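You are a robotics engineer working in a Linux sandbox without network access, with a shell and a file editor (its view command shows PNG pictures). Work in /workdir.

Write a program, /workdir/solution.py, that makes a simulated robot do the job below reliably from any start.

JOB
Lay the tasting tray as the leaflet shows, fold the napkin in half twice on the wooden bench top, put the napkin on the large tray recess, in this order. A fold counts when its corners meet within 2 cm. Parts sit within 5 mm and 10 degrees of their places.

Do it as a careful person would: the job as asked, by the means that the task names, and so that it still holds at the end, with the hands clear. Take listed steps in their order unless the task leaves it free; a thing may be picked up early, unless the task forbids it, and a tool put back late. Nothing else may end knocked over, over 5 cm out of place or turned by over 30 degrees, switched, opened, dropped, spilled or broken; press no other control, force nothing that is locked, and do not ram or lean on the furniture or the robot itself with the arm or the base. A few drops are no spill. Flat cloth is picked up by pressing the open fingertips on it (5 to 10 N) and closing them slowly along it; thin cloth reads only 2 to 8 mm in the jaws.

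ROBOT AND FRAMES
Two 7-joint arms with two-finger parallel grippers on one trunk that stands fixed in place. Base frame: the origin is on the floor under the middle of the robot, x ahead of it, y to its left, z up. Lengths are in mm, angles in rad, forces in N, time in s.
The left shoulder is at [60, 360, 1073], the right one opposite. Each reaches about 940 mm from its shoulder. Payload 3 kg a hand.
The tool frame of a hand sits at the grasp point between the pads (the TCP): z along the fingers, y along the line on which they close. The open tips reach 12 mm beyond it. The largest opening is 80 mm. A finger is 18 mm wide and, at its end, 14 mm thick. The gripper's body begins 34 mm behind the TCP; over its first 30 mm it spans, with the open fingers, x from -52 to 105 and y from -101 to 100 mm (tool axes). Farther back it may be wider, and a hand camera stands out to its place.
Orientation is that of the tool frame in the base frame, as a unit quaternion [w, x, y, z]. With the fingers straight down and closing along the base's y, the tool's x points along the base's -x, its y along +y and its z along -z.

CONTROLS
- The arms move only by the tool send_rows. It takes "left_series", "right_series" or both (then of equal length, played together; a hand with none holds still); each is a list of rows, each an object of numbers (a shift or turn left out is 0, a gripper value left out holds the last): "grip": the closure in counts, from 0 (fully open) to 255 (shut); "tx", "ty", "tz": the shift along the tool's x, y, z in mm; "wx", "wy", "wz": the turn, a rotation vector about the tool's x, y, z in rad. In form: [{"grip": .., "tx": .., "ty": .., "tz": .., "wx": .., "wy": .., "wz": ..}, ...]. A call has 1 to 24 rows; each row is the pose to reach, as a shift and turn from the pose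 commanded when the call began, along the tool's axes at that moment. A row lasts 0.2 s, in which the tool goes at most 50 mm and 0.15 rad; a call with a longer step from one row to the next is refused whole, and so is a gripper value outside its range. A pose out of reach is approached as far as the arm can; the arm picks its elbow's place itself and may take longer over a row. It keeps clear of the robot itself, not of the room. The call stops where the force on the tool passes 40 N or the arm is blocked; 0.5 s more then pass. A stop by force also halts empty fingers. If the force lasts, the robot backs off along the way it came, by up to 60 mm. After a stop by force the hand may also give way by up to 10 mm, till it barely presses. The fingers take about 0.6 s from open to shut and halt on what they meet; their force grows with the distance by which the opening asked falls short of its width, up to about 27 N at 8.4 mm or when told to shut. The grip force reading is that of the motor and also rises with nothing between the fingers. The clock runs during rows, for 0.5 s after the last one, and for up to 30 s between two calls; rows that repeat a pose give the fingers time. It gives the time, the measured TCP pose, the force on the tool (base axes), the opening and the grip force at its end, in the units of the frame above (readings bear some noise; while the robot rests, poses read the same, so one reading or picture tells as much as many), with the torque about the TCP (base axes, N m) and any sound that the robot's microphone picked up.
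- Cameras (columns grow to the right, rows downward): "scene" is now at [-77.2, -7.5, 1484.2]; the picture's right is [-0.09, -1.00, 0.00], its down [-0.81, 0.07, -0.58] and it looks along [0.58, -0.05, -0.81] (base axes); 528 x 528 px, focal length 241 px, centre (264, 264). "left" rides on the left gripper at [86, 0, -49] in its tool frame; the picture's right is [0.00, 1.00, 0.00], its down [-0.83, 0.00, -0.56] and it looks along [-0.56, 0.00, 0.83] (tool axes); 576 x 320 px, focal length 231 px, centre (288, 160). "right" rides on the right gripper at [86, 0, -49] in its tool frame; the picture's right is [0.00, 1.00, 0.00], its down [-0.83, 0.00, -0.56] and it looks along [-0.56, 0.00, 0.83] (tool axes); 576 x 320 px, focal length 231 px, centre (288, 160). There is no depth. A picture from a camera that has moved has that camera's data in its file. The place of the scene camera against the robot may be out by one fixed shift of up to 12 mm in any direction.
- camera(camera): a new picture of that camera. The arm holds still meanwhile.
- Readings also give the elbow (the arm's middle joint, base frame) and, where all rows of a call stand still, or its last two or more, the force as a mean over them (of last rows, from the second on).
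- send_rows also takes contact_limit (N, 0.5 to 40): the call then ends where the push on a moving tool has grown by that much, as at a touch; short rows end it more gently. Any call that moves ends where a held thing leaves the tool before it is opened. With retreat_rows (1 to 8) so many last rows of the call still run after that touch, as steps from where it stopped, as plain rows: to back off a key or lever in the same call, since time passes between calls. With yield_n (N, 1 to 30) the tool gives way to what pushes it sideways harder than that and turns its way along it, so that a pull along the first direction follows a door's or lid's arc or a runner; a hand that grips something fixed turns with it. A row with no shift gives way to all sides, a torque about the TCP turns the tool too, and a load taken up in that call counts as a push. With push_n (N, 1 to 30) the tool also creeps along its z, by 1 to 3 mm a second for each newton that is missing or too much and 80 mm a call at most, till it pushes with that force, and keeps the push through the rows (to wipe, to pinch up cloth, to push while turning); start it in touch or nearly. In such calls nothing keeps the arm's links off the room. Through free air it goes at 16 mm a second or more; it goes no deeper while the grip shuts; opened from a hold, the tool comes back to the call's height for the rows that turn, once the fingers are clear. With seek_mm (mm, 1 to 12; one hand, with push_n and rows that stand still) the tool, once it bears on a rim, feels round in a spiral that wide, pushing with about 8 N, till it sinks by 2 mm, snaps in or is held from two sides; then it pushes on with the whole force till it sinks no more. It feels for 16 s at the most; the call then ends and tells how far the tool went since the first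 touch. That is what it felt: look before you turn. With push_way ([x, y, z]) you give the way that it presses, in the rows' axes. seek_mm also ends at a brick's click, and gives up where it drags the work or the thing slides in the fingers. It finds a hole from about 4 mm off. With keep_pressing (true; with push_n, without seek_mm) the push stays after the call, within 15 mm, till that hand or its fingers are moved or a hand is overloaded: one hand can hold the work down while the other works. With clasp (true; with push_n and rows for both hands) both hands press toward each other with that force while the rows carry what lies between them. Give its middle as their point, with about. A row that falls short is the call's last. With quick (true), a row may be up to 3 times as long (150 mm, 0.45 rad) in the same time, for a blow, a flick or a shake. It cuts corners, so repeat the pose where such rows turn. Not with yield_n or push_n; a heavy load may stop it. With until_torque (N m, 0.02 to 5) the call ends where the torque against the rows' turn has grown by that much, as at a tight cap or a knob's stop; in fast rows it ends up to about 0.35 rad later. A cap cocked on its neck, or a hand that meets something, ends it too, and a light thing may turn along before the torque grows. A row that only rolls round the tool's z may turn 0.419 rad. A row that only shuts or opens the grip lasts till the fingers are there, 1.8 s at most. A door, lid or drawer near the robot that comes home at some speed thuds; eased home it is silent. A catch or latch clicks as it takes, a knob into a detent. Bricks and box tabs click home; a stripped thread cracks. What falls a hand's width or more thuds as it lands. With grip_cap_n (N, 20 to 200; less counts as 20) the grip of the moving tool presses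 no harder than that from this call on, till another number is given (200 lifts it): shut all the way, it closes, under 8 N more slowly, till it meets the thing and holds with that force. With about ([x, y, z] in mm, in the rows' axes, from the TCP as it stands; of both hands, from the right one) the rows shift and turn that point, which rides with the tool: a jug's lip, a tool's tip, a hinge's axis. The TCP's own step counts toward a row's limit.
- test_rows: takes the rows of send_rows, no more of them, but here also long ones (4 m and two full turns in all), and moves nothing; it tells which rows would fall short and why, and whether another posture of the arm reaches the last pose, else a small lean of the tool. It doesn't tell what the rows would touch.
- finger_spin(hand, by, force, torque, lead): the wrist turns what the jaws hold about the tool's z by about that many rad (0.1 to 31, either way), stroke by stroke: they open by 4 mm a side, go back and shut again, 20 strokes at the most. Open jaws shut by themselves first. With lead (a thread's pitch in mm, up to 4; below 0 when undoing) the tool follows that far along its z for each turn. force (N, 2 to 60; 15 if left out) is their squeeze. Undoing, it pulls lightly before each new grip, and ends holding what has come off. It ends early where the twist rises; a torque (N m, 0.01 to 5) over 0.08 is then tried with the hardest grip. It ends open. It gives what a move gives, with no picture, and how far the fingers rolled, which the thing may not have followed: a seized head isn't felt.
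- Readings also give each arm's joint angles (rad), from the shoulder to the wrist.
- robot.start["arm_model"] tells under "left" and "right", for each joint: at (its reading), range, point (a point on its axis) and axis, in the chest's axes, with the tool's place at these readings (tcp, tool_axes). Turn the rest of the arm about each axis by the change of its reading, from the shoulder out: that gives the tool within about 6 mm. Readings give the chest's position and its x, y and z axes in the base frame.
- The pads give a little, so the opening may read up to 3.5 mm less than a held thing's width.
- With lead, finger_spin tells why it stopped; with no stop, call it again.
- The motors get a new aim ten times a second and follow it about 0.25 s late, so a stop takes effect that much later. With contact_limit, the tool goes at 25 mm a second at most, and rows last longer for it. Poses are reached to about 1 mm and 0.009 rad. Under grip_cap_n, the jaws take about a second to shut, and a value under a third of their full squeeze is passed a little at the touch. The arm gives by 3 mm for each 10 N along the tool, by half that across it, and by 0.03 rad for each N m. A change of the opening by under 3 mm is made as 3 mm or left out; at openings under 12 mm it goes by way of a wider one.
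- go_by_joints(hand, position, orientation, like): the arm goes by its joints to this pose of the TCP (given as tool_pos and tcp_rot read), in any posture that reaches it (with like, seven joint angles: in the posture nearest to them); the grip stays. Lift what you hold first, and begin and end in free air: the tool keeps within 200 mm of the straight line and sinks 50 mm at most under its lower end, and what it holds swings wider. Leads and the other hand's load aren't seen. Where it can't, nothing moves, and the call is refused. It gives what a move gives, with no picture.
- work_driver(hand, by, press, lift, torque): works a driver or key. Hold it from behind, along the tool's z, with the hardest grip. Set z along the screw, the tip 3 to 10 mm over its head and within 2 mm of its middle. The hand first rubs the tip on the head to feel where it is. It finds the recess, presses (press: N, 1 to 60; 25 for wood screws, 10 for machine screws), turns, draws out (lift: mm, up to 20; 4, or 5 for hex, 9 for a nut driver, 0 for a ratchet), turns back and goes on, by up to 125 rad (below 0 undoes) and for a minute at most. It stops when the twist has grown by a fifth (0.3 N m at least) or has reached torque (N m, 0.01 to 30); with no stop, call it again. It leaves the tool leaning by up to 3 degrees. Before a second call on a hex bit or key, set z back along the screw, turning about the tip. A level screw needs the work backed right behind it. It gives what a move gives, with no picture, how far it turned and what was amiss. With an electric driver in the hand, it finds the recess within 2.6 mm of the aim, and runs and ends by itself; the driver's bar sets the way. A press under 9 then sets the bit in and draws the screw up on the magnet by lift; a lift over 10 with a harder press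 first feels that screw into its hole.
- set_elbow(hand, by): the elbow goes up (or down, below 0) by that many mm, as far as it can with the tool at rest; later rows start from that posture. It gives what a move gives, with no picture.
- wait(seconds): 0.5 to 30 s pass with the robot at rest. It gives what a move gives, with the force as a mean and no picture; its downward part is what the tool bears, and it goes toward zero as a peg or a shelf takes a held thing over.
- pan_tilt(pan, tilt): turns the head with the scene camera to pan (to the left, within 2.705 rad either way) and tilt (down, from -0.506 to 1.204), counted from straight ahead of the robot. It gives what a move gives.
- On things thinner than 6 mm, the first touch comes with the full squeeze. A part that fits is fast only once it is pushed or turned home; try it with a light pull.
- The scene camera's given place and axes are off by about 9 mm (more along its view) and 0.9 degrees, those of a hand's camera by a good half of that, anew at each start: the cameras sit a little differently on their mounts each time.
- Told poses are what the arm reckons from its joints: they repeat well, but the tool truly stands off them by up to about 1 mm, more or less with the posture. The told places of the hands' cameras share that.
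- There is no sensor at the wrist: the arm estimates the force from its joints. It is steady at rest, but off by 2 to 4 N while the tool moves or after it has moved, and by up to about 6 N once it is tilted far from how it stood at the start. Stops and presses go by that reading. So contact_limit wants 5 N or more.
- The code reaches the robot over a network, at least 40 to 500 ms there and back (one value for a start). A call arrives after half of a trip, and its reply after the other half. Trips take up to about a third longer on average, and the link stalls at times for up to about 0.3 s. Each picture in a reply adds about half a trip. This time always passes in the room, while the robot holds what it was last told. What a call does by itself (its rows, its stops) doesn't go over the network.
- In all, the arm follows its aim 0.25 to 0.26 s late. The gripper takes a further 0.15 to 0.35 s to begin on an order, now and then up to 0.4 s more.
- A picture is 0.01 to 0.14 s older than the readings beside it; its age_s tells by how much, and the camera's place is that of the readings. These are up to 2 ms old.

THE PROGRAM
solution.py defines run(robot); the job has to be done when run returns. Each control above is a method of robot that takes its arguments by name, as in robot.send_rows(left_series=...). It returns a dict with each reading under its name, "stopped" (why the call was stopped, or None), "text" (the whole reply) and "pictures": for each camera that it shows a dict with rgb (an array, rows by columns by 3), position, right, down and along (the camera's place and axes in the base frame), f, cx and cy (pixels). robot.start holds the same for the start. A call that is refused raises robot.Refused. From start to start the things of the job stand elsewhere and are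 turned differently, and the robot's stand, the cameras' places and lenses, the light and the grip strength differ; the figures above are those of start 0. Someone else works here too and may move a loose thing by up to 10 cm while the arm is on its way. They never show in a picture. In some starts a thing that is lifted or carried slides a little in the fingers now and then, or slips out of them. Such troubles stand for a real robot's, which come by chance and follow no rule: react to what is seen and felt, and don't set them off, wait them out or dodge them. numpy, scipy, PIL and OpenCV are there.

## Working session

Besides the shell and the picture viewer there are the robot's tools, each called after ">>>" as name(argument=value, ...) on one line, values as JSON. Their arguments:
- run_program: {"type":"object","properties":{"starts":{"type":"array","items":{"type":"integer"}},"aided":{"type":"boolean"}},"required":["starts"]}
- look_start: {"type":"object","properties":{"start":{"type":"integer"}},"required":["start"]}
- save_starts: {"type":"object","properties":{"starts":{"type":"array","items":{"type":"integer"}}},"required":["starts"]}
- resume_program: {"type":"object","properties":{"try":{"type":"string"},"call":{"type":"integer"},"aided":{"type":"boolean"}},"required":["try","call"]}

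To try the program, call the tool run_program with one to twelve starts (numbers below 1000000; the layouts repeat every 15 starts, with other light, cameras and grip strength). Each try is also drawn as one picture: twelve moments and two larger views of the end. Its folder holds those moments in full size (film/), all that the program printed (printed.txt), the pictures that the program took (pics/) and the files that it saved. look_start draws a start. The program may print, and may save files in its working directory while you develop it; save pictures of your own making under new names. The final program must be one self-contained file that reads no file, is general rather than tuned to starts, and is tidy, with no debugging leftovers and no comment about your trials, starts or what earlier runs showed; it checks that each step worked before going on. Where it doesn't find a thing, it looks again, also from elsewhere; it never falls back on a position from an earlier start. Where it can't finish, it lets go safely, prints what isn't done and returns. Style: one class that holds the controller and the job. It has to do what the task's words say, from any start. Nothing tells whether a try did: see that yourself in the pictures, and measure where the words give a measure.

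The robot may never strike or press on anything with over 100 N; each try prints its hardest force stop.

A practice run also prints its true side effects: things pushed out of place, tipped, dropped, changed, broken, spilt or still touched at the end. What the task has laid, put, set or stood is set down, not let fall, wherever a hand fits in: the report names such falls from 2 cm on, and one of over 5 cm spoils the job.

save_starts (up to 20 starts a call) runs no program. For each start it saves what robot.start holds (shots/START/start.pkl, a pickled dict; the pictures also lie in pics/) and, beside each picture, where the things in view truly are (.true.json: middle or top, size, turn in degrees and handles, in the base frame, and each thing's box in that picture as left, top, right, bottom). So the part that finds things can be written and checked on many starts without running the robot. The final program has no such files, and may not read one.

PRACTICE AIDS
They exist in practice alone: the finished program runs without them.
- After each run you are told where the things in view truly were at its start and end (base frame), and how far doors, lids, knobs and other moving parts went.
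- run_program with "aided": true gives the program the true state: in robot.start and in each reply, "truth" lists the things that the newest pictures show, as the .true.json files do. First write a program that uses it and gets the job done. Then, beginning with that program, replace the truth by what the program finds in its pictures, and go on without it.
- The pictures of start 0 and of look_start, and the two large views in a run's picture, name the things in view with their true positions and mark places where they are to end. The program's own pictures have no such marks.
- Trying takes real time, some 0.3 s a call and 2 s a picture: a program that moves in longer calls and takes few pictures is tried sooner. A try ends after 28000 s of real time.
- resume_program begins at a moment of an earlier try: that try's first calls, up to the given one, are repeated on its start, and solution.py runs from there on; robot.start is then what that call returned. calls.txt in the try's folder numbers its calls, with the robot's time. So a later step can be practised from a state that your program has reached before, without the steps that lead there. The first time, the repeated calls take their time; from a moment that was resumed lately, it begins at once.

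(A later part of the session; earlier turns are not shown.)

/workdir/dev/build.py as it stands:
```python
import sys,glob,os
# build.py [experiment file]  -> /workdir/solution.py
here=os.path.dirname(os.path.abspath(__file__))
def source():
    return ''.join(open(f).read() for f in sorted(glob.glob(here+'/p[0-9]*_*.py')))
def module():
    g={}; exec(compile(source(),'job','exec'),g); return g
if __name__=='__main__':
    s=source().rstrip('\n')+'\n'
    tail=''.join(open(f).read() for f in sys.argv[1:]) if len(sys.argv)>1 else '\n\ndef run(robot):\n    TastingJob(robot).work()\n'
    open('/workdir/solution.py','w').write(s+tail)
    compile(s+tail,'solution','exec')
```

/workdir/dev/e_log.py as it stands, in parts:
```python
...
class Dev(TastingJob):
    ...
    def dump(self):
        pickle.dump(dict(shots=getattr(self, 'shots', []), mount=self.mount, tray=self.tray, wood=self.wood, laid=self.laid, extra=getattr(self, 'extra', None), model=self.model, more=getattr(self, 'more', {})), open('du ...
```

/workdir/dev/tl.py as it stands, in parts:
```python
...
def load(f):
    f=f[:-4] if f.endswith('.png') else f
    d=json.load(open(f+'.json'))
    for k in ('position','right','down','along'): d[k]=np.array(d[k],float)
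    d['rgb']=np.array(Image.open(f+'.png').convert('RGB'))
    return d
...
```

>>> run_program(starts=[62,66,67], aided=true)

```text
start 62: the program ran to its end; ended at 1547 s after 764 calls; force stops 0; side effects: none; picture: runs/072_start62/film.png
truly, at the start (base frame, mm): tasting tray middle [806.0, -196.0, 747.0], turned -92.0 degrees; flavour card middle [628.0, 268.0, 773.0], turned -88.0 degrees; iced petit four middle [627.0, 34.0, 763.0], turned 53.0 degrees; iced petit four middle [581.0, -42.0, 762.0], turned 166.0 degrees; iced petit four middle [648.0, -63.0, 763.0], turned -3.0 degrees; iced petit four middle [712.0, 153.0, 757.0], turned 164.0 degrees; cake fork middle [584.0, -343.0, 746.0], turned -7.0 degrees; cake fork middle [638.0, -362.0, 746.0], turned 2.0 degrees; napkin middle [815.0, 249.0, 760.0], its own corners [[804.0, 341.0, 742.0], [786.0, 246.0, 741.0], [837.0, 108.0, 741.0], [888.0, 300.0, 741.0]], 25% lying open; wooden bench top top [874.0, 370.0, 740.0], turned -90.0 degrees; large tray recess top [809.0, -95.0, 749.0], turned -92.0 degrees; sample plate middle [626.0, -105.0, 743.0], turned -92.0 degrees; clothes peg middle [642.0, 395.0, 748.0], turned -10.0 degrees
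truly, at the end (base frame, mm): tasting tray middle [805.0, -196.0, 747.0], turned -92.0 degrees; flavour card middle [880.0, -299.0, 782.0], turned -92.0 degrees; iced petit four middle [815.0, -240.0, 766.0], turned -2.0 degrees; iced petit four middle [814.0, -305.0, 767.0], turned 88.0 degrees; iced petit four middle [746.0, -237.0, 766.0], turned -2.0 degrees; iced petit four middle [744.0, -302.0, 766.0], turned 88.0 degrees; cake fork middle [776.0, -354.0, 755.0], turned -92.0 degrees; cake fork middle [775.0, -388.0, 755.0], turned -93.0 degrees; napkin middle [704.0, 235.0, 743.0], its own corners [[539.0, 102.0, 742.0], [761.0, 100.0, 749.0], [794.0, 367.0, 761.0], [582.0, 398.0, 753.0]], 80% lying open; wooden bench top top [874.0, 370.0, 740.0], turned -90.0 degrees; large tray recess top [809.0, -94.0, 749.0], turned -92.0 degrees; clothes peg middle [642.0, 398.0, 748.0], turned -7.0 degrees

start 66: the program ran to its end; ended at 1495 s after 820 calls; force stops 0; side effects: tas green broken; picture: runs/072_start66/film.png
truly, at the start (base frame, mm): tasting tray middle [818.0, -194.0, 747.0], turned -90.0 degrees; flavour card middle [628.0, 164.0, 773.0], turned -91.0 degrees; iced petit four middle [685.0, 113.0, 757.0], turned -142.0 degrees; iced petit four middle [586.0, -43.0, 762.0], turned -171.0 degrees; iced petit four middle [621.0, -229.0, 763.0], turned -170.0 degrees; iced petit four middle [681.0, 244.0, 757.0], turned 95.0 degrees; cake fork middle [586.0, -365.0, 746.0], turned -161.0 degrees; cake fork middle [663.0, -347.0, 746.0], turned -3.0 degrees; napkin middle [826.0, 265.0, 759.0], its own corners [[808.0, 359.0, 741.0], [784.0, 275.0, 741.0], [862.0, 129.0, 741.0], [912.0, 313.0, 741.0]], 25% lying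 open; wooden bench top top [874.0, 370.0, 740.0], turned -90.0 degrees; large tray recess top [818.0, -92.0, 749.0], turned -90.0 degrees; sample plate middle [634.0, -106.0, 743.0], turned -86.0 degrees; clothes peg middle [642.0, 395.0, 748.0], turned -10.0 degrees
truly, at the end (base frame, mm): tasting tray middle [818.0, -194.0, 747.0], turned -90.0 degrees; flavour card middle [619.0, 178.0, 743.0], turned 152.0 degrees; iced petit four middle [830.0, -237.0, 766.0], turned 90.0 degrees; iced petit four middle [832.0, -303.0, 767.0], turned 90.0 degrees; iced petit four middle [761.0, -237.0, 766.0], turned -89.0 degrees; cake fork middle [586.0, -365.0, 746.0], turned -161.0 degrees; cake fork middle [663.0, -347.0, 746.0], turned -3.0 degrees; napkin middle [692.0, 285.0, 748.0], its own corners [[836.0, 131.0, 750.0], [559.0, 125.0, 741.0], [532.0, 437.0, 733.0], [835.0, 431.0, 743.0]], 88% lying open; wooden bench top top [874.0, 370.0, 740.0], turned -90.0 degrees; large tray recess top [818.0, -92.0, 749.0], turned -90.0 degrees

start 67: the program ran to its end; ended at 1255 s after 636 calls; force stops 0; side effects: none; picture: runs/072_start67/film.png
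truly, at the start (base frame, mm): tasting tray middle [794.0, -166.0, 747.0], turned -90.0 degrees; flavour card middle [689.0, 221.0, 773.0], turned -78.0 degrees; iced petit four middle [616.0, -33.0, 763.0], turned -145.0 degrees; iced petit four middle [582.0, 67.0, 762.0], turned -64.0 degrees; iced petit four middle [627.0, -160.0, 763.0], turned -86.0 degrees; iced petit four middle [726.0, 132.0, 757.0], turned -85.0 degrees; cake fork middle [601.0, -288.0, 746.0], turned 2.0 degrees; cake fork middle [645.0, -303.0, 746.0], turned -1.0 degrees; napkin middle [819.0, 261.0, 756.0], its own corners [[786.0, 373.0, 741.0], [776.0, 286.0, 741.0], [840.0, 144.0, 741.0], [935.0, 329.0, 741.0]], 37% lying open; wooden bench top top [874.0, 420.0, 740.0], turned -90.0 degrees; large tray recess top [794.0, -64.0, 749.0], turned -90.0 degrees; sample plate middle [626.0, -44.0, 743.0], turned -89.0 degrees; clothes peg middle [642.0, 445.0, 748.0], turned -10.0 degrees
truly, at the end (base frame, mm): tasting tray middle [793.0, -165.0, 747.0], turned -90.0 degrees; flavour card middle [872.0, -265.0, 782.0], turned -90.0 degrees; iced petit four middle [806.0, -209.0, 766.0], turned -180.0 degrees; iced petit four middle [805.0, -273.0, 767.0], turned -90.0 degrees; iced petit four middle [736.0, -208.0, 766.0], turned -90.0 degrees; iced petit four middle [734.0, -274.0, 766.0], turned 178.0 degrees; cake fork middle [771.0, -325.0, 755.0], turned -90.0 degrees; cake fork middle [772.0, -358.0, 755.0], turned -90.0 degrees; napkin middle [792.0, -64.0, 752.0], its own corners [[719.0, 14.0, 754.0], [721.0, 16.0, 754.0], [723.0, 10.0, 757.0], [719.0, 13.0, 752.0]], 25% lying open; wooden bench top top [874.0, 420.0, 740.0], turned -90.0 degrees; large tray recess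 top [793.0, -63.0, 749.0], turned -90.0 degrees; clothes peg middle [642.0, 445.0, 748.0], turned -10.0 degrees
```

```bash
cd /workdir/runs; head -c 7000 072_start66/log.txt; echo; cat 072_start66/printed.txt | head -20; grep -c . 072_start6*/log.txt; grep -n "STOP 40\|passed its" 072_start6*/log.txt
```

```text
27 search card
50 inspect raspberry [586.1 -42.7 761.7] 0.87 err [ 0.1  0.3 -0.3] yaw -0 tilt 13/14
64 pick raspberry right True cost 0.0 [0.  0.1 6.5] pitch 0 lean 0 gap 38.0 21.2
64   route raspberry 37 top 36  cpu 0.4
71   carried raspberry 38.0 err [-0.8  0.  -0.7] yaw 0 tilt 2/0
87 seated raspberry True [0.7 0.1 1.2] 0.96 err [-0.4 -0.2 -0.4] yaw 1 tilt 0/3
106 inspect lemon [684.3 112.7 755.6] 0.93 err [-0.7 -0.3 -1.4] yaw -0 tilt 0/3
128 pick lemon right True cost 3.0 [0.  1.7 9.8] pitch -16 lean 0 gap 38.4 21.6
128   route lemon 40 top 34  cpu 0.4
137 elbow r [ 0.5  1.  -0.4] [ 0.3  1.  -0.1]
138   carried lemon 38.4 err [ 0.5 -0.4 -1.1] yaw 0 tilt 0/0
154 seated lemon True [-1.1  0.8  0.4] 0.93 err [-0.4  0.4 -0.2] yaw 0 tilt 0/1
168 inspect pistachio [ 621.1 -228.6  761.2] 0.75 err [ 0.1  0.4 -1.8] yaw -1 tilt 0/4
189 pick pistachio right False cost 0.0 [0. 0. 6.] pitch 0 lean 0 gap 63.2 0.1
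201 inspect pistachio [ 622.4 -229.1  759. ] 0.54 err [ 1.4 -1.1 -4. ] yaw -2 tilt 0/11
222 pick pistachio right False cost 0.0 [0. 0. 6.] pitch 0 lean 0 gap 64.0 0.1
247 inspect pistachio [ 621.  -223.4  760.3] 0.73 err [-0.  -0.4 -2.7] yaw -1 tilt 0/15
255 pick pistachio right False cost 0.0 [0. 0. 6.] pitch 0 lean 0 gap 80.0 0.0
273 inspect pistachio [ 621.1 -223.7  760.7] 0.65 err [ 0.1 -0.7 -2.3] yaw -1 tilt 0/16
290   STOP row 18 (right hand): F changed by as mu z [(770.6, [-1.0, -0.8, 1.2])]
293 pick pistachio right True cost 0.0 [ 0.4 -0.  14.1] pitch 0 lean 0 gap 37.2 21.6
293   route pistachio 23 top 36  cpu 0.4
302   carried pistachio 34.8 err [2.6 0.1 0.3] yaw -1 tilt 2/0
302 TROUBLE the pistachio did not get to its place in the fingers
302 NOTE the pistachio did not get to its place in the fingers
304   STOP row 6 (right hand): F changed by as muc z [(785.6, [0.4, 0.4, -0.8])]
321 inspect pistachio [ 720.3 -233.5  768.8] 0.41 err [ 0.3 -0.5 -2.2] yaw -1 tilt 0/13
342 pick pistachio right True cost 0.0 [0.  0.4 6.6] pitch 0 lean 0 gap 36.8 19.8
342   route pistachio 15 top 39  cpu 0.4
347   carried pistachio 36.8 err [ 0.1 -0.  -4.4] yaw 0 tilt 13/0
363 seated pistachio False [ 1.9  0.9 -3.5] 0.55 err [ 1.5  0.1 -4.1] yaw -1 tilt 0/10
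372 inspect pistachio [ 763.4 -235.   759.2] 0.45 err [ 2.4  2.  -6.8] yaw 1 tilt 0/9
380 pick pistachio right False cost 0.0 [0. 0. 6.] pitch 0 lean 0 gap 80.0 0.1
393 inspect pistachio [ 765.7 -242.9  753. ] 0.61 err [  4.7  -5.9 -13. ] yaw 0 tilt 0/4
409   STOP row 19 (right hand): F changed by as mu z [(766.5, [-0.9, -0.5, 1.4])]
410 pick pistachio right False cost 0.0 [0. 0. 6.] pitch 0 lean 0 gap 64.0 0.1
422 inspect pistachio [ 765.2 -242.1  754.4] 0.60 err [  4.2  -5.1 -11.6] yaw 0 tilt 0/3
430 pick pistachio right False cost 0.0 [0. 0. 6.] pitch 0 lean 0 gap 80.0 0.1
443 inspect pistachio [ 764.7 -241.3  754.9] 0.63 err [  3.7  -4.3 -11.1] yaw 0 tilt 0/3
451 pick pistachio right False cost 0.0 [0. 0. 6.] pitch 0 lean 0 gap 80.0 0.0
464 inspect pistachio [ 765.7 -242.5  752.6] 0.58 err [  4.7  -5.5 -13.4] yaw 0 tilt 0/6
472 pick pistachio right False cost 1.0 [0. 0. 6.] pitch 8 lean 0 gap 80.0 0.0
472 Traceback (most recent call last):
  File "solution.py", line 2554, in run
    j.lay_tray(j.calibrate())
    ~~~~~~~~~~^^^^^^^^^^^^^^^
  File "solution.py", line 1491, in lay_tray
    self.lay(min(cakes, key=lambda name: (plans[name].cost if plans.get(name) else 20) - self.HOLLOWS[name][0] / 12))
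    ~~~~~~~~^^^^^^^^^^^^^^^^^^^^^^^^^^^^^^^^^^^^^^^^^^^^^^^^^^^^^^^^^^^^^^^^^^^^^^^^^^^^^^^^^^^^^^^^^^^^^^^^^^^^^^^^^
  File "solution.py", line 1479, in lay
    raise self.Trouble(f"the {slot} does not sit in its place")
<run_path>.TastingJob.Trouble: the pistachio does not sit in its place

472 MARK LAID
484 lane [549. 277.] -0.0
486 MARK spread [350. -28.]
496 touch [(np.float64(1.3), -2.6)]
499 pinch l y-8 p22 gap 2.4 c3@45;
509 SNAP hang 67,-35,307 2,-98,252 94,-116,379 93,-80,504
519 hangs [ -67.  -39. -314.] [[-19.0, 31.0, -5.0], [43.0, 96.0, 51.0]]
522 SNAP hang 69,-32,269 6,-95,213 95,-115,340 94,-80,465
530 hangs [ -73.  -33. -305.] [[-11.0, 25.0, -13.0], [50.0, 89.0, 43.0]]
538 caught 1.6 y58 c1@30
551 stretch 260 -> 339 of 350
552 SNAP hang 54,24,118 51,-204,321 76,12,218 63,152,275
576 corner [714. 282.] -18 open 89 blunt 0 True True c0@33
576 MARK tips [165.   5.] open 89 c0 [ -6 -32] z51 c2 [ 93 -22] z1
584 touch [(np.float64(1.8), -0.2)]
587 pinch l y-18 p0 gap 2.0 c0@42;
600 stretch 221 -> 295 of 450
604 SNAP hang -98,155,284 -80,-154,315 -83,-107,96 -85,144,123
626 corner [659. 470.] -60 open 92 blunt 1 True True c3@3
626 corner [599. 180.] 33 open 101 blunt 0 True True c2@6
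626 MARK hem [[138, 162], [87, -85]] 222,174,1 225,-135,9 49,-103,1 112,194,4
639 elbow r [ 1.2  1.2 -1. ] [ 1.1  1.1 -0.6]
640 elbow r [ 1.   1.2 -0.5] [ 1.   1.2 -0.5]
645 touch [(np.float64(2.9), -1.3), (np.float64(6.7), 2.7)]
648   STOP row 7 (right hand): the held thing left the tool; the comma z [(753.5, [0.3, 2.0, 0.8]), (762.7, [-0.1, -0.2, 2.0])]
652 elbow r [ 1.   1.3 -0.5] [ 1.   1.3 -0.5]
654 pinch l y-101 p0 gap 30.0 c3@73; r y-90 p-7 gap 30.0 c2@69;
658 elbow r [ 1.   1.2 -0.5] [ 1.   1.2 -0.5]
662 elbow r [ 1.2  1.3 -1. ] [ 1.1  1.1 -0.6]
663 elbow r [ 1.   1.2 -0.5] [ 1.   1.2 -0.5]
667 touch [(np.float64(4.6), -2.0), (np.float64(6.0), 1.7)]
672 pinch l y-102 p-0 gap 2.0 c3@30 c0@66; r y-90 p-7 gap 12.4 c2@34;
672 NOTE the pinch at the napkin's edge caught more than its top layer
676 elbow r [ 1.   1.3 -0.5] [ 1.   1.3 -0.5]
678 elbow r [ 1.   1.2 -0.5] [ 1.   1.2 -0.5]
688 corner [663. 460.] -56 open 93 blunt 1 True True c3@5
688 corner [621. 160.] 52 open 80 blunt 7 True True c2@5
688 MARK hem None 210,169,2 228,-137,9 74,-112,2 117,188,4
688 MARK spread [179. 154.]
698 touch [(np.float64(2.4), -0.8)]
702 pinch l y-92 p-0 gap 2.4 c0@22 c3@60;
711 SNAP hang 101,-55,357 154,-129,218 31,-82,298 69,-90,498
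721 hangs [  47.  -45. -340.] [[3.0, 6.0, -12.0], [-93.0, 57.0, 67.0]]
729 caught 1.6 y100 c1@31
742 stretch 294 -> 369 of 384
744 SNAP hang 65,42,199 45,-196,367 35,-11,132 40,173,270
765 corner [645. 213.] -3 open 56 blunt 10 True False c2@10
765 MARK tips [ 96. -64.] open 56 c2 [-10   2] z25 c0 [71 28] z1
769   SHORT {'left': (array([665.8, 208.4, 786.4]), array([662.5, 212. , 769.7]), array([ 0.3,  0.7, -0. ,  1.9, -0. ,  0.6,  0.2]))}
769 NOTE a hand was stopped on its way to the napkin
774   SHORT {'left': (array([664.3, 214. , 819.5]), array([667.1, 211.7, 834.8]), array([ 0.2,  0.6, -0. ,  1.9, -0. ,  0.6,  0.2])), 'right': (array([787.2,  -2.6, 858.4]), array([786.9,  -3.2, 857.5]), array([ 0.6,  1.1, -0.3,  1. ,  0.6,  1. , -1.3]))}
784 MARK spread [310. -11.]
793 touch [(np.float64(2.2), 0.1)]
801 pinch l y-15 p7 gap 6.4 c3@55;
811 SNAP hang 10,-63,443 115,-150,274 16,-115,312 85,-64,469
821 hangs [  -6.  -96. -307.] [[36.0, 41.0, 11.0], [-65.0, 76.0, 48.0]]
825 SNAP hang 10,-64,397 120,-144,228 20,-108,265 84,-63,424
833 hangs [  14.  -74. -292.] [[17.0, 20.0, -4.0], [-84.0, 54.0, 33.0]]
850 hangs [  11.  -77. -292.
072_start62/log.txt:207
072_start66/log.txt:200
072_start67/log.txt:167
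```

View /workdir/runs/072_start66/film.png

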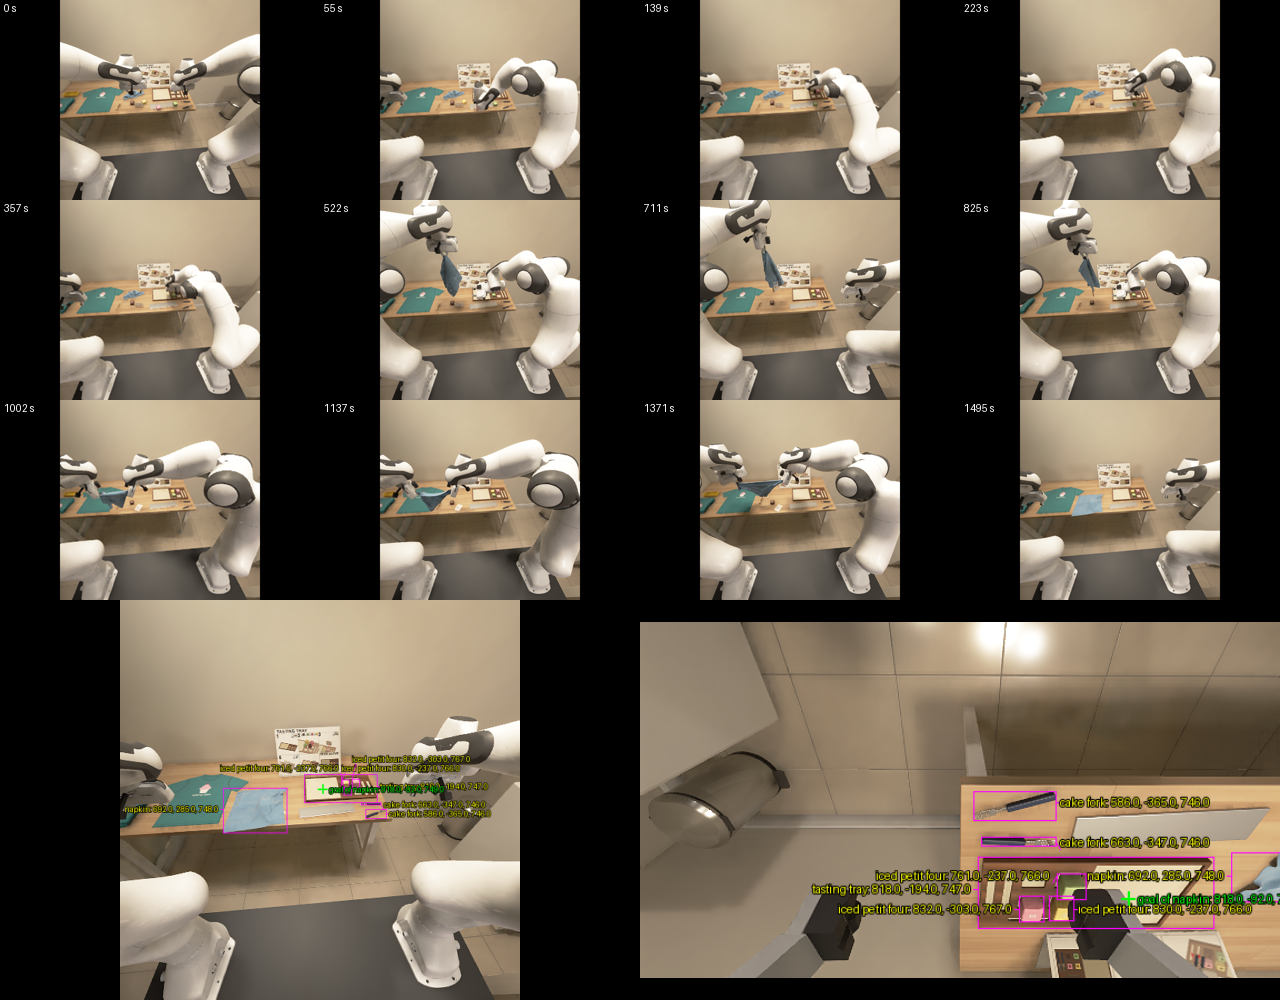

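```bash
cd /workdir/dev; wc -l p*.py; cat p3*.py | head -330
```

```text
    40 p0_head.py
   218 p1_motion.py
    98 p2_vision.py
   114 p3_tray.py
   322 p4_parts.py
   703 p5_lay.py
   292 p6_cloth.py
   574 p7_fold.py
    19 pv.py
  2380 total
    # ------------------------------------------------------------------ the tray

    # In the tray's frame, x runs to its back, y to its left, and z is zero on the floor of the hollows.
    TRAY_HALF = np.array([110.0, 212.5])
    TRAY_BASE = 8.7
    TRAY_DEPTH = 3.6
    # Each hollow's middle and half sizes, named by what the leaflet puts there.
    HOLLOWS = {"napkin": (0.0, 102.3, 102.0, 102.0),
               "lemon": (12.0, -43.0, 23.0, 23.0), "raspberry": (12.0, -109.1, 23.0, 23.0),
               "pistachio": (-58.1, -43.0, 23.0, 23.0), "chocolate": (-58.1, -109.1, 23.0, 23.0),
               "card": (78.2, -100.1, 5.3, 45.9),
               "inner fork": (-22.0, -159.2, 66.9, 7.8), "outer fork": (-22.0, -193.3, 66.9, 7.8)}

    def from_tray(self, points, tray=None):
        tray = self.tray if tray is None else tray
        return np.asarray(points, float) @ self.turn("z", tray[3]).T + tray[:3]

    def to_tray(self, points):
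        return (np.asarray(points, float) - self.tray[:3]) @ self.turn("z", self.tray[3])

    @property
    def bench(self):
        return self.tray[2] - self.TRAY_BASE

    def search_tray(self, view, height):
        """The tray's rough pose (x, y, z, yaw) in a picture, and how well it matches."""
        cell = 3.0
        middle = self.on_level(view, view.centre, height)
        points = self.grid(middle[:2] - [350, 520], middle[:2] + [400, 520], cell, height)
        pixels = self.project(view, points)
        seen = self.sample(view.clear, pixels) > 0.99
        level = np.log(self.sample(view.smooth[..., 1], pixels) + 10)
        level = np.where(seen, level - np.median(level[seen]), 0).astype(np.float32)
        patch = self.grid((-105, -210), (106, 211), cell, 0.0)
        best = (-1.0, None)
        for yaw in range(-24, 25, 3):
            local = patch @ self.turn("z", yaw)
            pattern = -(np.abs(local[..., :2]) < self.TRAY_HALF).all(-1).astype(np.float32)
            for x, y, half_x, half_y in self.HOLLOWS.values():
                pattern[(np.abs(local[..., 0] - x) < half_x) & (np.abs(local[..., 1] - y) < half_y)] = 0.3
            scores = cv2.matchTemplate(level, cv2.GaussianBlur(pattern, (0, 0), 0.8), cv2.TM_CCOEFF_NORMED)
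            row, column = np.unravel_index(np.argmax(scores), scores.shape)
            if scores[row, column] > best[0]:
                best = (float(scores[row, column]), np.r_[points[row, column] - patch[0, 0], yaw])
        return best[1], best[0]

    def tray_edges(self, view, tray, reach, hollows):
        """Points on the hollows' edges (tray frame), where the picture shows them, and their normals."""
        points, outward = [], []
        for name in hollows:
            x, y, half_x, half_y = self.HOLLOWS[name]
            for axis, sign in itertools.product((0, 1), (-1, 1)):
                half = (half_x, half_y)
                span = half[1 - axis] - 5
                for offset in np.linspace(-span, span, int(span / (3 + span / 30)) + 1):
                    point = np.array([x, y, 0.0])
                    point[axis] += sign * half[axis]
                    point[1 - axis] += offset
                    points.append(point)
                    outward.append(sign * np.eye(3)[axis])
        points, outward = np.array(points), np.array(outward)
        ways = outward @ self.turn("z", tray[3]).T
        wall_seen = np.sum((self.camera_pose(view)[0] - self.from_tray(points, tray)) * ways, 1) < 0
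        points[~wall_seen, 2] = self.TRAY_DEPTH
        pixels, normals = self.image_normals(view, self.from_tray(points, tray), np.cross(ways, self.UP), ways)
        green = view.smooth[..., 1]
        offsets, slopes = self.edge_offsets(view, pixels, normals, reach, green, -1)
        good = slopes > 0.12 * self.sample(green, pixels + offsets[:, None] * normals) + 2
        return points[good], (pixels + offsets[:, None] * normals)[good], normals[good]

    def pad_edges(self, view, reach):
        """Points on the backs and ends of the dark finger pads, where the picture shows them, and their normals."""
        place, rot = view.tool
        marks = [((9, side * (view.gap / 2 + 9.3), z), (0, side, 0)) for side in (-1, 1) for z in (-1, 2, 5)]
        marks += [((9, side * (view.gap / 2 + y), 9.9), (0, 0, 1)) for side in (-1, 1) for y in (3.5, 5, 6.5)]
        points, outward = (np.array(part, float) @ rot.T for part in zip(*marks))
        pixels, normals = self.image_normals(view, place + points, np.cross(outward, rot[:, 0]), outward)
        whole = Record(clear=np.ones_like(view.clear))
        offsets, slopes = self.edge_offsets(whole, pixels, normals, reach, view.smooth[..., 1], 1)
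        good = slopes > 6
        return (place + points)[good], (pixels + offsets[:, None] * normals)[good], normals[good]

    def fit_tray(self, views, tray, hollows, calibrate=None, reaches=(6, 3, 2), pads=False):
        """Fits the tray's pose to the pictures and, for the hand named by calibrate, its camera's mount.
        Returns the pose and the share of the edge points found that agree with it."""
        tray, share = np.array(tray, float), 0.0
        level = tray[2]
        firmness = 0.05 if self.tray is None else 5.0
        for reach in reaches:
            edges = [self.tray_edges(view, tray, reach, hollows) for view in views]
            if sum(len(points) for points, _, _ in edges) < 40:
                return tray, 0.0
            fingers = [(view, *self.pad_edges(view, 2 * reach)) for view in views if pads and view.hand == calibrate]

            def misses(values):
                mount = values[4:] if calibrate else None
                return np.concatenate([
                    np.sum((self.project(view, self.from_tray(points, values[:4]),
                                         mount if view.hand == calibrate else None) - found) * normals, 1)
                    for view, (points, found, normals) in zip(views, edges)])

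            def residuals(values):
                pad_misses = [2 * np.sum((self.project(view, points, values[4:]) - found) * normals, 1)
                              for view, points, found, normals in fingers]
                return np.concatenate([misses(values), *pad_misses, [(values[2] - level) * firmness],
                                       values[4:] / [8, 8, 8, 1, 1, 1] if calibrate else []])

            values = least_squares(residuals, np.r_[tray, self.mount[calibrate] if calibrate else []],
                                   loss="soft_l1", f_scale=reach / 8).x
            tray, share = values[:4], float(np.mean(np.abs(misses(values)) < 0.8))
            if calibrate:
                self.mount[calibrate] = values[4:]
        return tray, share
```

```bash
cd /workdir/dev; python3 - <<'E'
import pickle, numpy as np, sys, types
sys.path.insert(0,'/workdir')
try:
    D=pickle.load(open('/workdir/runs/072_start66/dump.pkl','rb'))
except Exception as e:
    print(e)
    raise
for i,s in enumerate(D['shots']):
    if 155<s['clock']<400: print(i,'%.0f'%s['clock'],s['hand'],s['tag'],s['tool'][0].round(),s['gap'])
E
cat data.py | head -40
```

```text
23 163 right inspect/inspect/lay [ 621. -229.  860.] 48.0
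24 168 right inspect/inspect/lay [ 619. -229.  866.] 48.0
25 177 right pick/pick/lay/lay_tray [ 621. -229.  838.] 80.0
26 197 right inspect/inspect/lay [ 620. -227.  864.] 63.2
27 201 right inspect/inspect/lay [ 624. -232.  858.] 63.2
28 210 right pick/pick/lay/lay_tray [ 620. -215.  834.] 80.0
29 230 right inspect/inspect/lay [ 621. -229.  863.] 64.0
30 234 right inspect/inspect/lay [ 629. -229.  851.] 64.0
31 240 right inspect/inspect/lay [ 624. -215.  861.] 64.0
32 247 right inspect/inspect/lay [ 622. -232.  861.] 64.0
33 255 right pick/pick/lay/lay_tray [ 624. -243.  834.] 80.0
34 263 right inspect/inspect/lay [ 619. -223.  864.] 80.0
35 267 right inspect/inspect/lay [ 624. -228.  856.] 80.0
36 273 right inspect/inspect/lay [ 627. -219.  856.] 80.0
37 284 right pick/pick/lay/lay_tray [ 619. -203.  834.] 80.0
38 302 right carry/put_down/put_down/lay [ 722. -233.  806.] 34.8
39 310 right refind_tray/lay/lay_tray [ 729. -214.  989.] 79.6
40 312 right inspect/inspect/lay [ 721. -232.  896.] 79.6
41 315 right inspect/inspect/lay [ 723. -237.  864.] 79.6
42 321 right inspect/inspect/lay [ 725. -223.  866.] 79.6
43 331 right pick/pick/lay/lay_tray [ 717. -235.  845.] 79.6
44 347 right carry/put_down/put_down/lay [ 760. -238.  798.] 36.8
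45 347 right put_down/put_down/lay/lay_tray [ 760. -238.  798.] 36.8
46 360 right look_at_seat/check_seated/lay [ 759. -238.  858.] 48.0
47 363 right look_at_seat/check_seated/lay [ 760. -237.  857.] 48.0
48 367 right inspect/inspect/lay [ 761. -235.  864.] 48.0
49 372 right inspect/inspect/lay [ 764. -242.  860.] 48.0
50 380 right pick/pick/lay/lay_tray [ 763. -246.  834.] 80.0
51 388 right inspect/inspect/lay [ 762. -234.  863.] 80.0
52 393 right inspect/inspect/lay [ 764. -242.  861.] 80.0
import build,pickle,time,numpy as np
from tl import *
from types import SimpleNamespace as N
J=build.module()['TastingJob']
np.set_printoptions(precision=2,suppress=True,linewidth=150)
start=pickle.load(open('/workdir/shots/0/start.pkl','rb'))
def jobs(only=None):
    cal={s:(m,t) for s,m,t in pickle.load(open('/workdir/dev/cal.pkl','rb'))}
    for s,L in logs():
        if only and s not in only: continue
        j=J(N(start=start)); j.mount,j.tray=cal[s]
        for e in L: e['view']=j.as_view(e['hand'],e['pic'],e['tool'],79.9)
        if hasattr(j,'learn_wood'):
            for e in L:
                if e['tag']=='survey': j.learn_wood(e['view'])
        yield s,j,L
def target(e):
    c=[t for t in e['truth'] if t['name']==e['tag'][:-2]]
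    p=e['pic']; return min(c,key=lambda t:np.linalg.norm(proj(p,t['centre'])-[288,160]))
```

```bash
cd /workdir/dev; cat p4_parts.py
```

```text
    # ------------------------------------------------------------------ colours

    @staticmethod
    def chroma(rgb):
        logs = np.log(rgb + 4.0)
        return np.stack([logs[..., 0] - logs[..., 1], logs[..., 2] - logs[..., 1]], -1)

    def bench_samples(self, view):
        """Colours of the bench around the tray, most of which are bare wood."""
        points = self.grid((-230, -220), (170, 580), 6, -self.TRAY_BASE).reshape(-1, 3)
        pixels = self.project(view, self.from_tray(points[(np.abs(points[:, :2]) > self.TRAY_HALF + 8).any(1)]))
        return self.sample(view.smooth, pixels)[self.sample(view.clear, pixels) > 0.99]

    def learn_wood(self, view):
        """Takes the bench's wood as the reference that cancels this camera's colour cast."""
        tints = self.chroma(self.bench_samples(view))
        tints = tints[tints[:, 0] - tints[:, 1] > 0.25]
        tint = np.median(tints, 0)
        for _ in range(5):
            tint = tints[np.linalg.norm(tints - tint, axis=1) < 0.08].mean(0)
        self.wood[view.hand] = tint

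    def tones(self, view):
        """Three images that are zero on lit wood: rosy (against green), cool (against warm) and light."""
        if not hasattr(view, "tones"):
            tint = self.chroma(view.smooth) - self.wood[view.hand]
            rosy, cool = tint @ [0.85, 0.5], tint @ [-0.5, 0.85]
            light = np.log(view.smooth[..., 1] + 4.0)
            woody = (np.abs(rosy) < 0.035) & (np.abs(cool) < 0.08)
            light -= np.percentile(light[woody] if woody.sum() > 2000 else light, 60)
            view.tones = np.stack([rosy, cool, light], -1).astype(np.float32)
        return view.tones

    def likeness(self, view, name):
        """An image that is one where the colour is that of the named thing, and zero where it is not."""
        rosy, cool, light = np.moveaxis(self.tones(view), -1, 0)

        def ramp(values, none, full):
            return np.clip((values - none) / (full - none), 0, 1)

        if name in ("lemon", "pistachio"):
            yellow = np.maximum(ramp(rosy - 0.3 * cool, -0.27, -0.21), ramp(view.smooth[..., 0], 245, 252))
            return ramp(rosy, -0.07, -0.16) * ramp(cool, 0.24, 0.14) * (yellow if name == "lemon" else 1 - yellow)
        if name == "raspberry":
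            return ramp(rosy, 0.1, 0.21) * ramp(cool, 0.45, 0.35) * ramp(cool - 0.15 * light, -0.02, 0.08)
        if name == "chocolate":
            return ramp(light, -0.05, -0.4) * ramp(rosy, 0.01, 0.05) * ramp(rosy, 0.22, 0.17) * ramp(cool, 0.36, 0.28)
        if name.endswith("card"):
            return ramp(cool, 0.02, 0.16) * ramp(cool, 0.4, 0.3) * ramp(np.abs(rosy), 0.12, 0.07)
        if name == "napkin":
            return (ramp(cool, 0.18, 0.3) * ramp(rosy, -0.04, -0.08) * ramp(rosy + 0.1 * cool, -0.3, -0.22)
                    * ramp(view.smooth[..., 0], 235, 215))
        return ramp(cool, 0.12, 0.38) * ramp(light, -0.05, -0.45) * ramp(rosy, -0.1, -0.06)

    # ------------------------------------------------------------------ finding the parts

    # Half sizes and edge radius of what is fitted: a whole cake, a fork's handle, the card's paper.
    SHAPES = {"cake": ((21.0, 21.0, 17.0), 4.0), "fork": ((38.0, 5.8, 6.0), 2.0), "card": ((0.6, 44.0, 27.8), 0.3),
              "fallen card": ((27.5, 44.0, 0.6), 0.3)}
    # The height of that shape's middle above what the part stands on.
    STANCE = {"cake": 17.0, "fork": 6.0, "card": 38.8, "fallen card": 2.2}
    CAKES = ("lemon", "raspberry", "pistachio", "chocolate")

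    def new_part(self, name, place, yaw):
        kind = "cake" if name in self.CAKES else name
        return Record(name=name, kind=kind, place=np.array(place, float), rot=self.turn("z", yaw), support=0.0)

    def hull_points(self, kind):
        half, radius = self.SHAPES[kind]
        ways = self.unit([w for w in itertools.product((0, 1), repeat=3) if any(w)])
        return np.concatenate([(np.array(half) - radius + radius * ways) * signs
                               for signs in itertools.product((-1, 1), repeat=3)])

    def outline(self, view, part):
        """Points along a part's outline in the picture (part frame), their pixels and outward normals."""
        corners = self.hull_points(part.kind)
        pixels = self.project(view, part.place + corners @ part.rot.T)
        order = cv2.convexHull(pixels.astype(np.float32), returnPoints=False).ravel()
        points, normals = [], []
        for a, b in zip(order, np.roll(order, -1)):
            count = min(int(np.linalg.norm(pixels[b] - pixels[a]) / 3), 14)
            normal = self.unit(pixels[b] - pixels[a])[::-1] * [1, -1]
            for t in (np.arange(count) + 0.5) / max(count, 1):
                points.append(corners[a] + t * (corners[b] - corners[a]))
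                normals.append(normal * np.sign(normal @ (pixels[a] - pixels.mean(0))))
        points = np.array(points).reshape(-1, 3)
        return points, self.project(view, part.place + points @ part.rot.T), np.array(normals).reshape(-1, 2)

    def pearls(self, view, part):
        """The pixel of the ring of sugar pearls on a cake's top, or None."""
        patch = self.grid((-15, -15), (15.1, 15.1), 0.75, self.SHAPES["cake"][0][2] + 0.8)
        inside = np.linalg.norm(patch[..., :2], axis=-1) < 15
        pixels = self.project(view, part.place + patch[inside] @ part.rot.T)
        white = np.log(self.sample(view.smooth[..., 2], pixels) + 10)
        white -= np.median(white)
        peak = np.percentile(white, 97)
        if peak < 0.07 or self.sample(view.clear, pixels).mean() < 0.8:
            return None
        weights = np.clip(white / peak - 0.3, 0, 0.4)
        middle = weights @ patch[inside] / weights.sum()
        spread = np.sqrt(weights @ np.sum((patch[inside] - middle) ** 2, 1) / weights.sum())
        return self.project(view, part.place + part.rot @ middle) if 4 < spread < 8 else None

    def fit_part(self, part, views, slack, reaches=(5, 3, 2), frame=None):
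        """A part with its pose fitted to its outline in the pictures. slack gives how far it may well be
        shifted along, and turned about, the axes of frame. Its support is the share of the outline seen."""
        frame = np.eye(3) if frame is None else frame
        fitted = Record(**vars(part))
        values = np.zeros(6)
        top = np.array([0, 0, self.SHAPES["cake"][0][2] + 0.8])

        def posed(values):
            return part.place + frame @ values[:3], cv2.Rodrigues(frame @ np.radians(values[3:]))[0] @ part.rot

        for index, reach in enumerate(reaches):
            edges, marks, total = [], [], 0
            for view in views:
                points, pixels, normals = self.outline(view, fitted)
                if len(points) == 0:
                    continue
                scale = max(1.0, view.f / np.linalg.norm(fitted.place - view.place) / 1.3)
                span = np.ceil(reach * scale) if index < len(reaches) - 1 else reach
                likeness = self.likeness(view, part.name)
                offsets, slopes = self.edge_offsets(view, pixels, normals, span, likeness, -1)
                good = slopes > 0.08
                if part.name == "chocolate":
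                    good &= ~self.shows_tray_wood(view, pixels + 3 * normals)
                if index == len(reaches) - 1:
                    offsets, slopes = self.edge_offsets(view, pixels, normals, span, np.sqrt(view.smooth), 0)
                    good = (slopes > 0.25) & (self.sample(likeness, pixels - 3.5 * normals) > 0.25)
                total += np.sum(self.sample(view.clear, pixels + (span + 1) * normals) > 0.99)
                edges.append((view, points[good], (pixels + offsets[:, None] * normals)[good], normals[good]))
                ring = self.pearls(view, fitted) if part.kind == "cake" else None
                if ring is not None:
                    marks.append((view, ring))

            def misses(values):
                place, rot = posed(values)
                return np.concatenate([np.zeros(0)] + [
                    np.sum((self.project(view, place + points @ rot.T) - found) * normals, 1)
                    for view, points, found, normals in edges])

            def residuals(values):
                place, rot = posed(values)
                rings = [np.tile(self.project(view, place + rot @ top) - ring, 20 if part.name == "chocolate" else 6)
                         for view, ring in marks]
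                return np.concatenate([misses(values), *rings, np.tile(0.7 * values / slack, 4)])

            values = least_squares(residuals, values, loss="cauchy", f_scale=reach / 2.5, max_nfev=25).x
            fitted.place, fitted.rot = posed(values)
            fitted.support = float(np.sum(np.abs(misses(values)) < 1.3) / max(total, 15))
            fitted.pearls = len(marks)
        return fitted

    def onto_tray(self, view, place):
        """A place reckoned for a part on the bench, put right along the line of sight if it is on the tray."""
        raised = self.on_level(view, self.project(view, place), place[2] + self.TRAY_BASE)
        return raised if (np.abs(self.to_tray(raised)[:2]) < self.TRAY_HALF).all() else place

    def bench_window(self, cell, height, near=None, reach=150):
        """Level points over the part of the bench where things may be, or around a point."""
        low, high = self.tray[:2] + [-320, -330], self.tray[:2] + [130, 640]
        if near is not None:
            low, high = np.maximum(low, near[:2] - reach), np.minimum(high, near[:2] + reach)
        return self.grid(low, high, cell, height)

    @staticmethod
    def ring_mean(image, inner, outer):
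        offsets = np.arange(-int(outer), int(outer) + 1)
        distance = np.hypot(offsets[:, None], offsets[None, :])
        kernel = ((distance >= inner) & (distance <= outer)).astype(np.float32)
        return cv2.filter2D(image, -1, kernel / kernel.sum(), borderType=cv2.BORDER_CONSTANT)

    def shows_tray_wood(self, view, pixels):
        """Whether the pixels look onto the tray's dark wood, which is as brown as the chocolate cake."""
        local = self.to_tray(self.on_level(view, pixels, self.tray[2]))[..., :2]
        recess = np.array(self.HOLLOWS["napkin"])
        return (np.abs(local) < self.TRAY_HALF + 7).all(-1) & ~(np.abs(local - recess[:2]) < recess[2:] - 7).all(-1)

    def find_cake(self, view, name, near=None):
        """The named cake in a picture, or None."""
        cell, half = 1.5, self.STANCE["cake"]
        points = self.bench_window(cell, self.bench + 2 * half + 4, near)
        pixels = self.project(view, points)
        seen = self.sample(view.clear, pixels)
        like = self.sample(self.likeness(view, name), pixels) * seen
        guesses = []
        if name == "chocolate":
            white = np.log(self.sample(view.smooth[..., 2], pixels) + 10)
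            rim = self.ring_mean(white, 10.5 / cell, 16.5 / cell)
            rough = np.sqrt(np.abs(self.ring_mean(white ** 2, 10.5 / cell, 16.5 / cell) - rim ** 2))
            dots = (self.ring_mean(white, 0, 8 / cell) - rim - 2 * rough) * self.ring_mean(like, 10.5 / cell, 16 / cell)
            peak = np.unravel_index(np.argmax(dots), dots.shape)
            if dots[peak] > 0.1:
                guesses += [(points[peak], yaw) for yaw in (0, 30, 60)]
            seen = seen * ~self.shows_tray_wood(view, pixels)
        body = self.ring_mean(like * seen, 0, 19 / cell) - self.ring_mean(like * seen, 48 / cell, 54 / cell)
        peak = np.unravel_index(np.argmax(body), body.shape)
        if body[peak] > 0.35:
            window = tuple(slice(max(k - 55, 0), k + 56) for k in peak)
            evidence = ((like - 0.4) * seen)[window].astype(np.float32)
            best = (-np.inf,)
            for yaw in range(0, 90, 10):
                corners = points[peak] - half * self.UP + self.hull_points("cake") @ self.turn("z", yaw).T
                shadow = (self.on_level(view, self.project(view, corners), points[peak][2]) - points[peak]) / cell
                kernel = np.zeros((81, 81), np.float32)
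                cv2.fillConvexPoly(kernel, cv2.convexHull(np.round(shadow[:, 1::-1] + 40).astype(np.int32)), 1.0)
                scores = cv2.filter2D(evidence, -1, kernel, borderType=cv2.BORDER_CONSTANT)
                spot = np.unravel_index(np.argmax(scores), scores.shape)
                best = max(best, (scores[spot], points[window][spot], yaw), key=lambda entry: entry[0])
            guesses.append(best[1:])
        fits = [self.fit_part(self.new_part(name, top - half * self.UP, yaw), [view], np.array([8, 8, 4, 5, 5, 20]))
                for top, yaw in guesses]
        fits = [fit for fit in fits if fit.support > 0.55 or (fit.pearls and fit.support > 0.15)]
        return max(fits, key=lambda fit: fit.support + 0.3 * fit.pearls, default=None)

    def find_forks(self, view):
        """All forks in a picture; a fork's x runs toward its tines."""
        points = self.bench_window(1.0, self.bench + 9)
        like = self.sample(self.likeness(view, "fork") * view.clear, self.project(view, points))
        blobs = cv2.morphologyEx((like > 0.45).astype(np.uint8), cv2.MORPH_OPEN, np.ones((6, 6), np.uint8))
        labels, count = ndimage.label(blobs)
        forks = []
        for label in range(1, count + 1):
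            cells = points[labels == label]
            if not 450 < len(cells) < 2000:
                continue
            middle = cells.mean(0)
            way = np.linalg.svd(cells - middle, full_matrices=False)[2][0]
            reach = (cells - middle) @ way
            if not 62 < np.ptp(reach) < 98:
                continue
            fork = self.new_part("fork", self.onto_tray(view, np.r_[middle[:2], self.bench + 6]), self.heading(way))
            fork = self.fit_part(fork, [view], np.array([10, 10, 2, 0.5, 0.5, 15]))

            def metal(sign):
                neck = np.array([(sign * x, y, -2) for y in (0, -11, 11) for x in range(42, 68, 2)], float)
                cool = self.sample(self.tones(view)[..., 1], self.project(view, fork.place + neck @ fork.rot.T))
                light = self.sample(self.tones(view)[..., 2], self.project(view, fork.place + neck @ fork.rot.T))
                both = np.stack([cool, 0.4 * light], -1).reshape(3, -1, 2)
                return np.linalg.norm(both[0] - both[1:], axis=-1).min(0).mean()

            ahead, behind = metal(1), metal(-1)
            if behind > ahead:
                fork.rot = fork.rot @ self.turn("z", 180)
            fork.sure = max(ahead, behind) > 1.6 * min(ahead, behind) + 0.02
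            if fork.support > 0.5:
                forks.append(fork)
        return forks

    @staticmethod
    def card_pattern(left, up):
        """The tones of the card's front at points that lie so far left of and above the paper's middle."""
        pattern = np.zeros(left.shape + (3,), np.float32)
        pattern[(np.abs(left) < 44) & (np.abs(up) < 27.8)] = (-0.02, 0.18, 0.05)
        pattern[(np.abs(left) < 44) & (np.abs(up + 33.8) <= 6)] = (-0.01, -0.05, -0.2)
        for y, z, tone in ((35.7, 3.2, (-0.15, -0.2, 0.0)), (-5.8, 3.2, (0.3, 0.12, -0.25)),
                           (35.7, -11.1, (-0.24, 0.03, -0.1)), (-5.8, -11.1, (0.08, -0.12, -0.9))):
            pattern[(np.abs(left - y) < 4.1) & (np.abs(up - z) < 4.1)] = tone
        return cv2.GaussianBlur(pattern, (0, 0), 0.7)

    def matches(self, view, points, pattern):
        """How well a pattern of tones fits at each place of a plane of points. The napkin counts as bare bench."""
        if not hasattr(view, "plain"):
            view.plain = self.tones(view) * (view.clear * (1 - self.likeness(view, "napkin")))[..., None]
        seen = self.sample(view.plain, self.project(view, points))
        return sum(weight * cv2.matchTemplate(np.ascontiguousarray(seen[..., k]), np.ascontiguousarray(pattern[..., k]),
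                                              cv2.TM_CCOEFF_NORMED) for k, weight in enumerate((0.45, 0.3, 0.25)))

    def standing_card(self, view, near, reach):
        """The card if it stands facing the camera, or None; its x runs away from the reader."""
        cell = 2.0
        left, up = np.meshgrid(np.arange(-52, 52.1, cell), np.arange(-36, 36.1, cell))
        pattern = self.card_pattern(left, up)
        window = self.bench_window(4.0, self.bench + self.STANCE["card"], near, reach)
        middle, (deep, wide) = window.mean((0, 1)), np.ptp(window[..., :2], axis=(0, 1)) / 2
        strip = np.stack(np.broadcast_arrays(0.0, np.arange(-wide - 52, wide + 52, cell)[None, :], up[:, :1]), -1)
        best = (0.0, middle, 0)
        for yaw in range(-48, 49, 12):
            rot = self.turn("z", yaw)
            extent = abs(deep * rot[0, 0]) + abs(wide * rot[1, 0])
            for depth in np.arange(-extent, extent, 5.0):
                points = middle + (strip + [depth, 0, 0]) @ rot.T
                if (points[0, 0] - view.place) @ rot[:, 0] < 40:
                    continue
                scores = self.matches(view, points, pattern)[0]
                column = int(np.argmax(scores))
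                if scores[column] > best[0]:
                    best = (scores[column], points[len(up) // 2, column + left.shape[1] // 2], yaw)
        card = self.new_part("card", self.onto_tray(view, best[1]), best[2])
        card = self.fit_part(card, [view], np.array([8, 8, 0.5, 0.3, 0.3, 15]))
        return card if best[0] > 0.48 and card.support > 0.45 else None

    def fallen_card(self, view, near, reach):
        """The card if it has toppled and lies flat or leans on something, or None; its x runs from its foot to its top."""
        cell, guesses, found = 2.0, [], []
        for (height, slope), yaw in itertools.product(((2, 0), (15, 22)), range(0, 360, 10)):
            middle, rot = self.over_bench(near, height), self.turn("z", yaw) @ self.turn("y", -slope)
            patch, points = (middle + self.grid((-more - 46, -more - 52), (more + 38, more + 52), cell, 0.0)
                             @ self.turn("z", yaw).T for more in (0, reach))
            ways = patch - view.place
            local = (view.place + ways * ((middle - view.place) @ rot[:, 2]) / (ways @ rot[:, 2:]) - middle) @ rot
            scores = self.matches(view, points, self.card_pattern(local[..., 1], local[..., 0]))
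            seen = cv2.blur(self.sample(view.clear, self.project(view, points)), patch.shape[1::-1], anchor=(0, 0))
            scores *= seen[:len(scores), :scores.shape[1]] > 0.7
            row, column = np.unravel_index(np.argmax(scores), scores.shape)
            guesses.append((scores[row, column], points[row + 23, column + 26], rot))
        for score, place, rot in sorted(guesses, key=lambda guess: -guess[0])[:3]:
            card = self.new_part("fallen card", self.onto_tray(view, place) if rot[2, 0] == 0 else place, 0)
            card.rot = rot
            card = self.fit_part(card, [view], self.LYING_SLACK[card.kind], (8, 5, 3, 2), rot)
            paper = self.grid((-24, -41), (24.1, 41.1), cell, 0.0)
            face = self.matches(view, card.place + paper @ card.rot.T, self.card_pattern(paper[..., 1], paper[..., 0]))[0, 0]
            if score > 0.37 and card.support > (0.68 if face > 0.5 else 0.82 if score > 0.55 else 0.95):
                found.append((card.support + face / 2, card))
        return max(found, key=lambda entry: entry[0], default=(0, None))[1]

    def find_card(self, view, near, reach=110):
        """The card in a picture, standing or not, or None."""
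        card = self.standing_card(view, near, reach)
        fallen = None if card and card.support > 0.72 else self.fallen_card(view, near, reach)
        return fallen if fallen and (card is None or fallen.support > 0.82) else card
```

```bash
cd /workdir/dev; python3 - <<'E'
import pickle, numpy as np
from PIL import Image
D=pickle.load(open('/workdir/runs/072_start66/dump.pkl','rb'))
idx=[23,24,25,26,28,31]
ims=[D['shots'][i]['pic']['rgb'] for i in idx]
a=np.vstack([np.hstack(ims[k:k+2]) for k in (0,2,4)])
Image.fromarray(a.astype(np.uint8)).save('/tmp/a.png')
E
```

```text
(no output)
```

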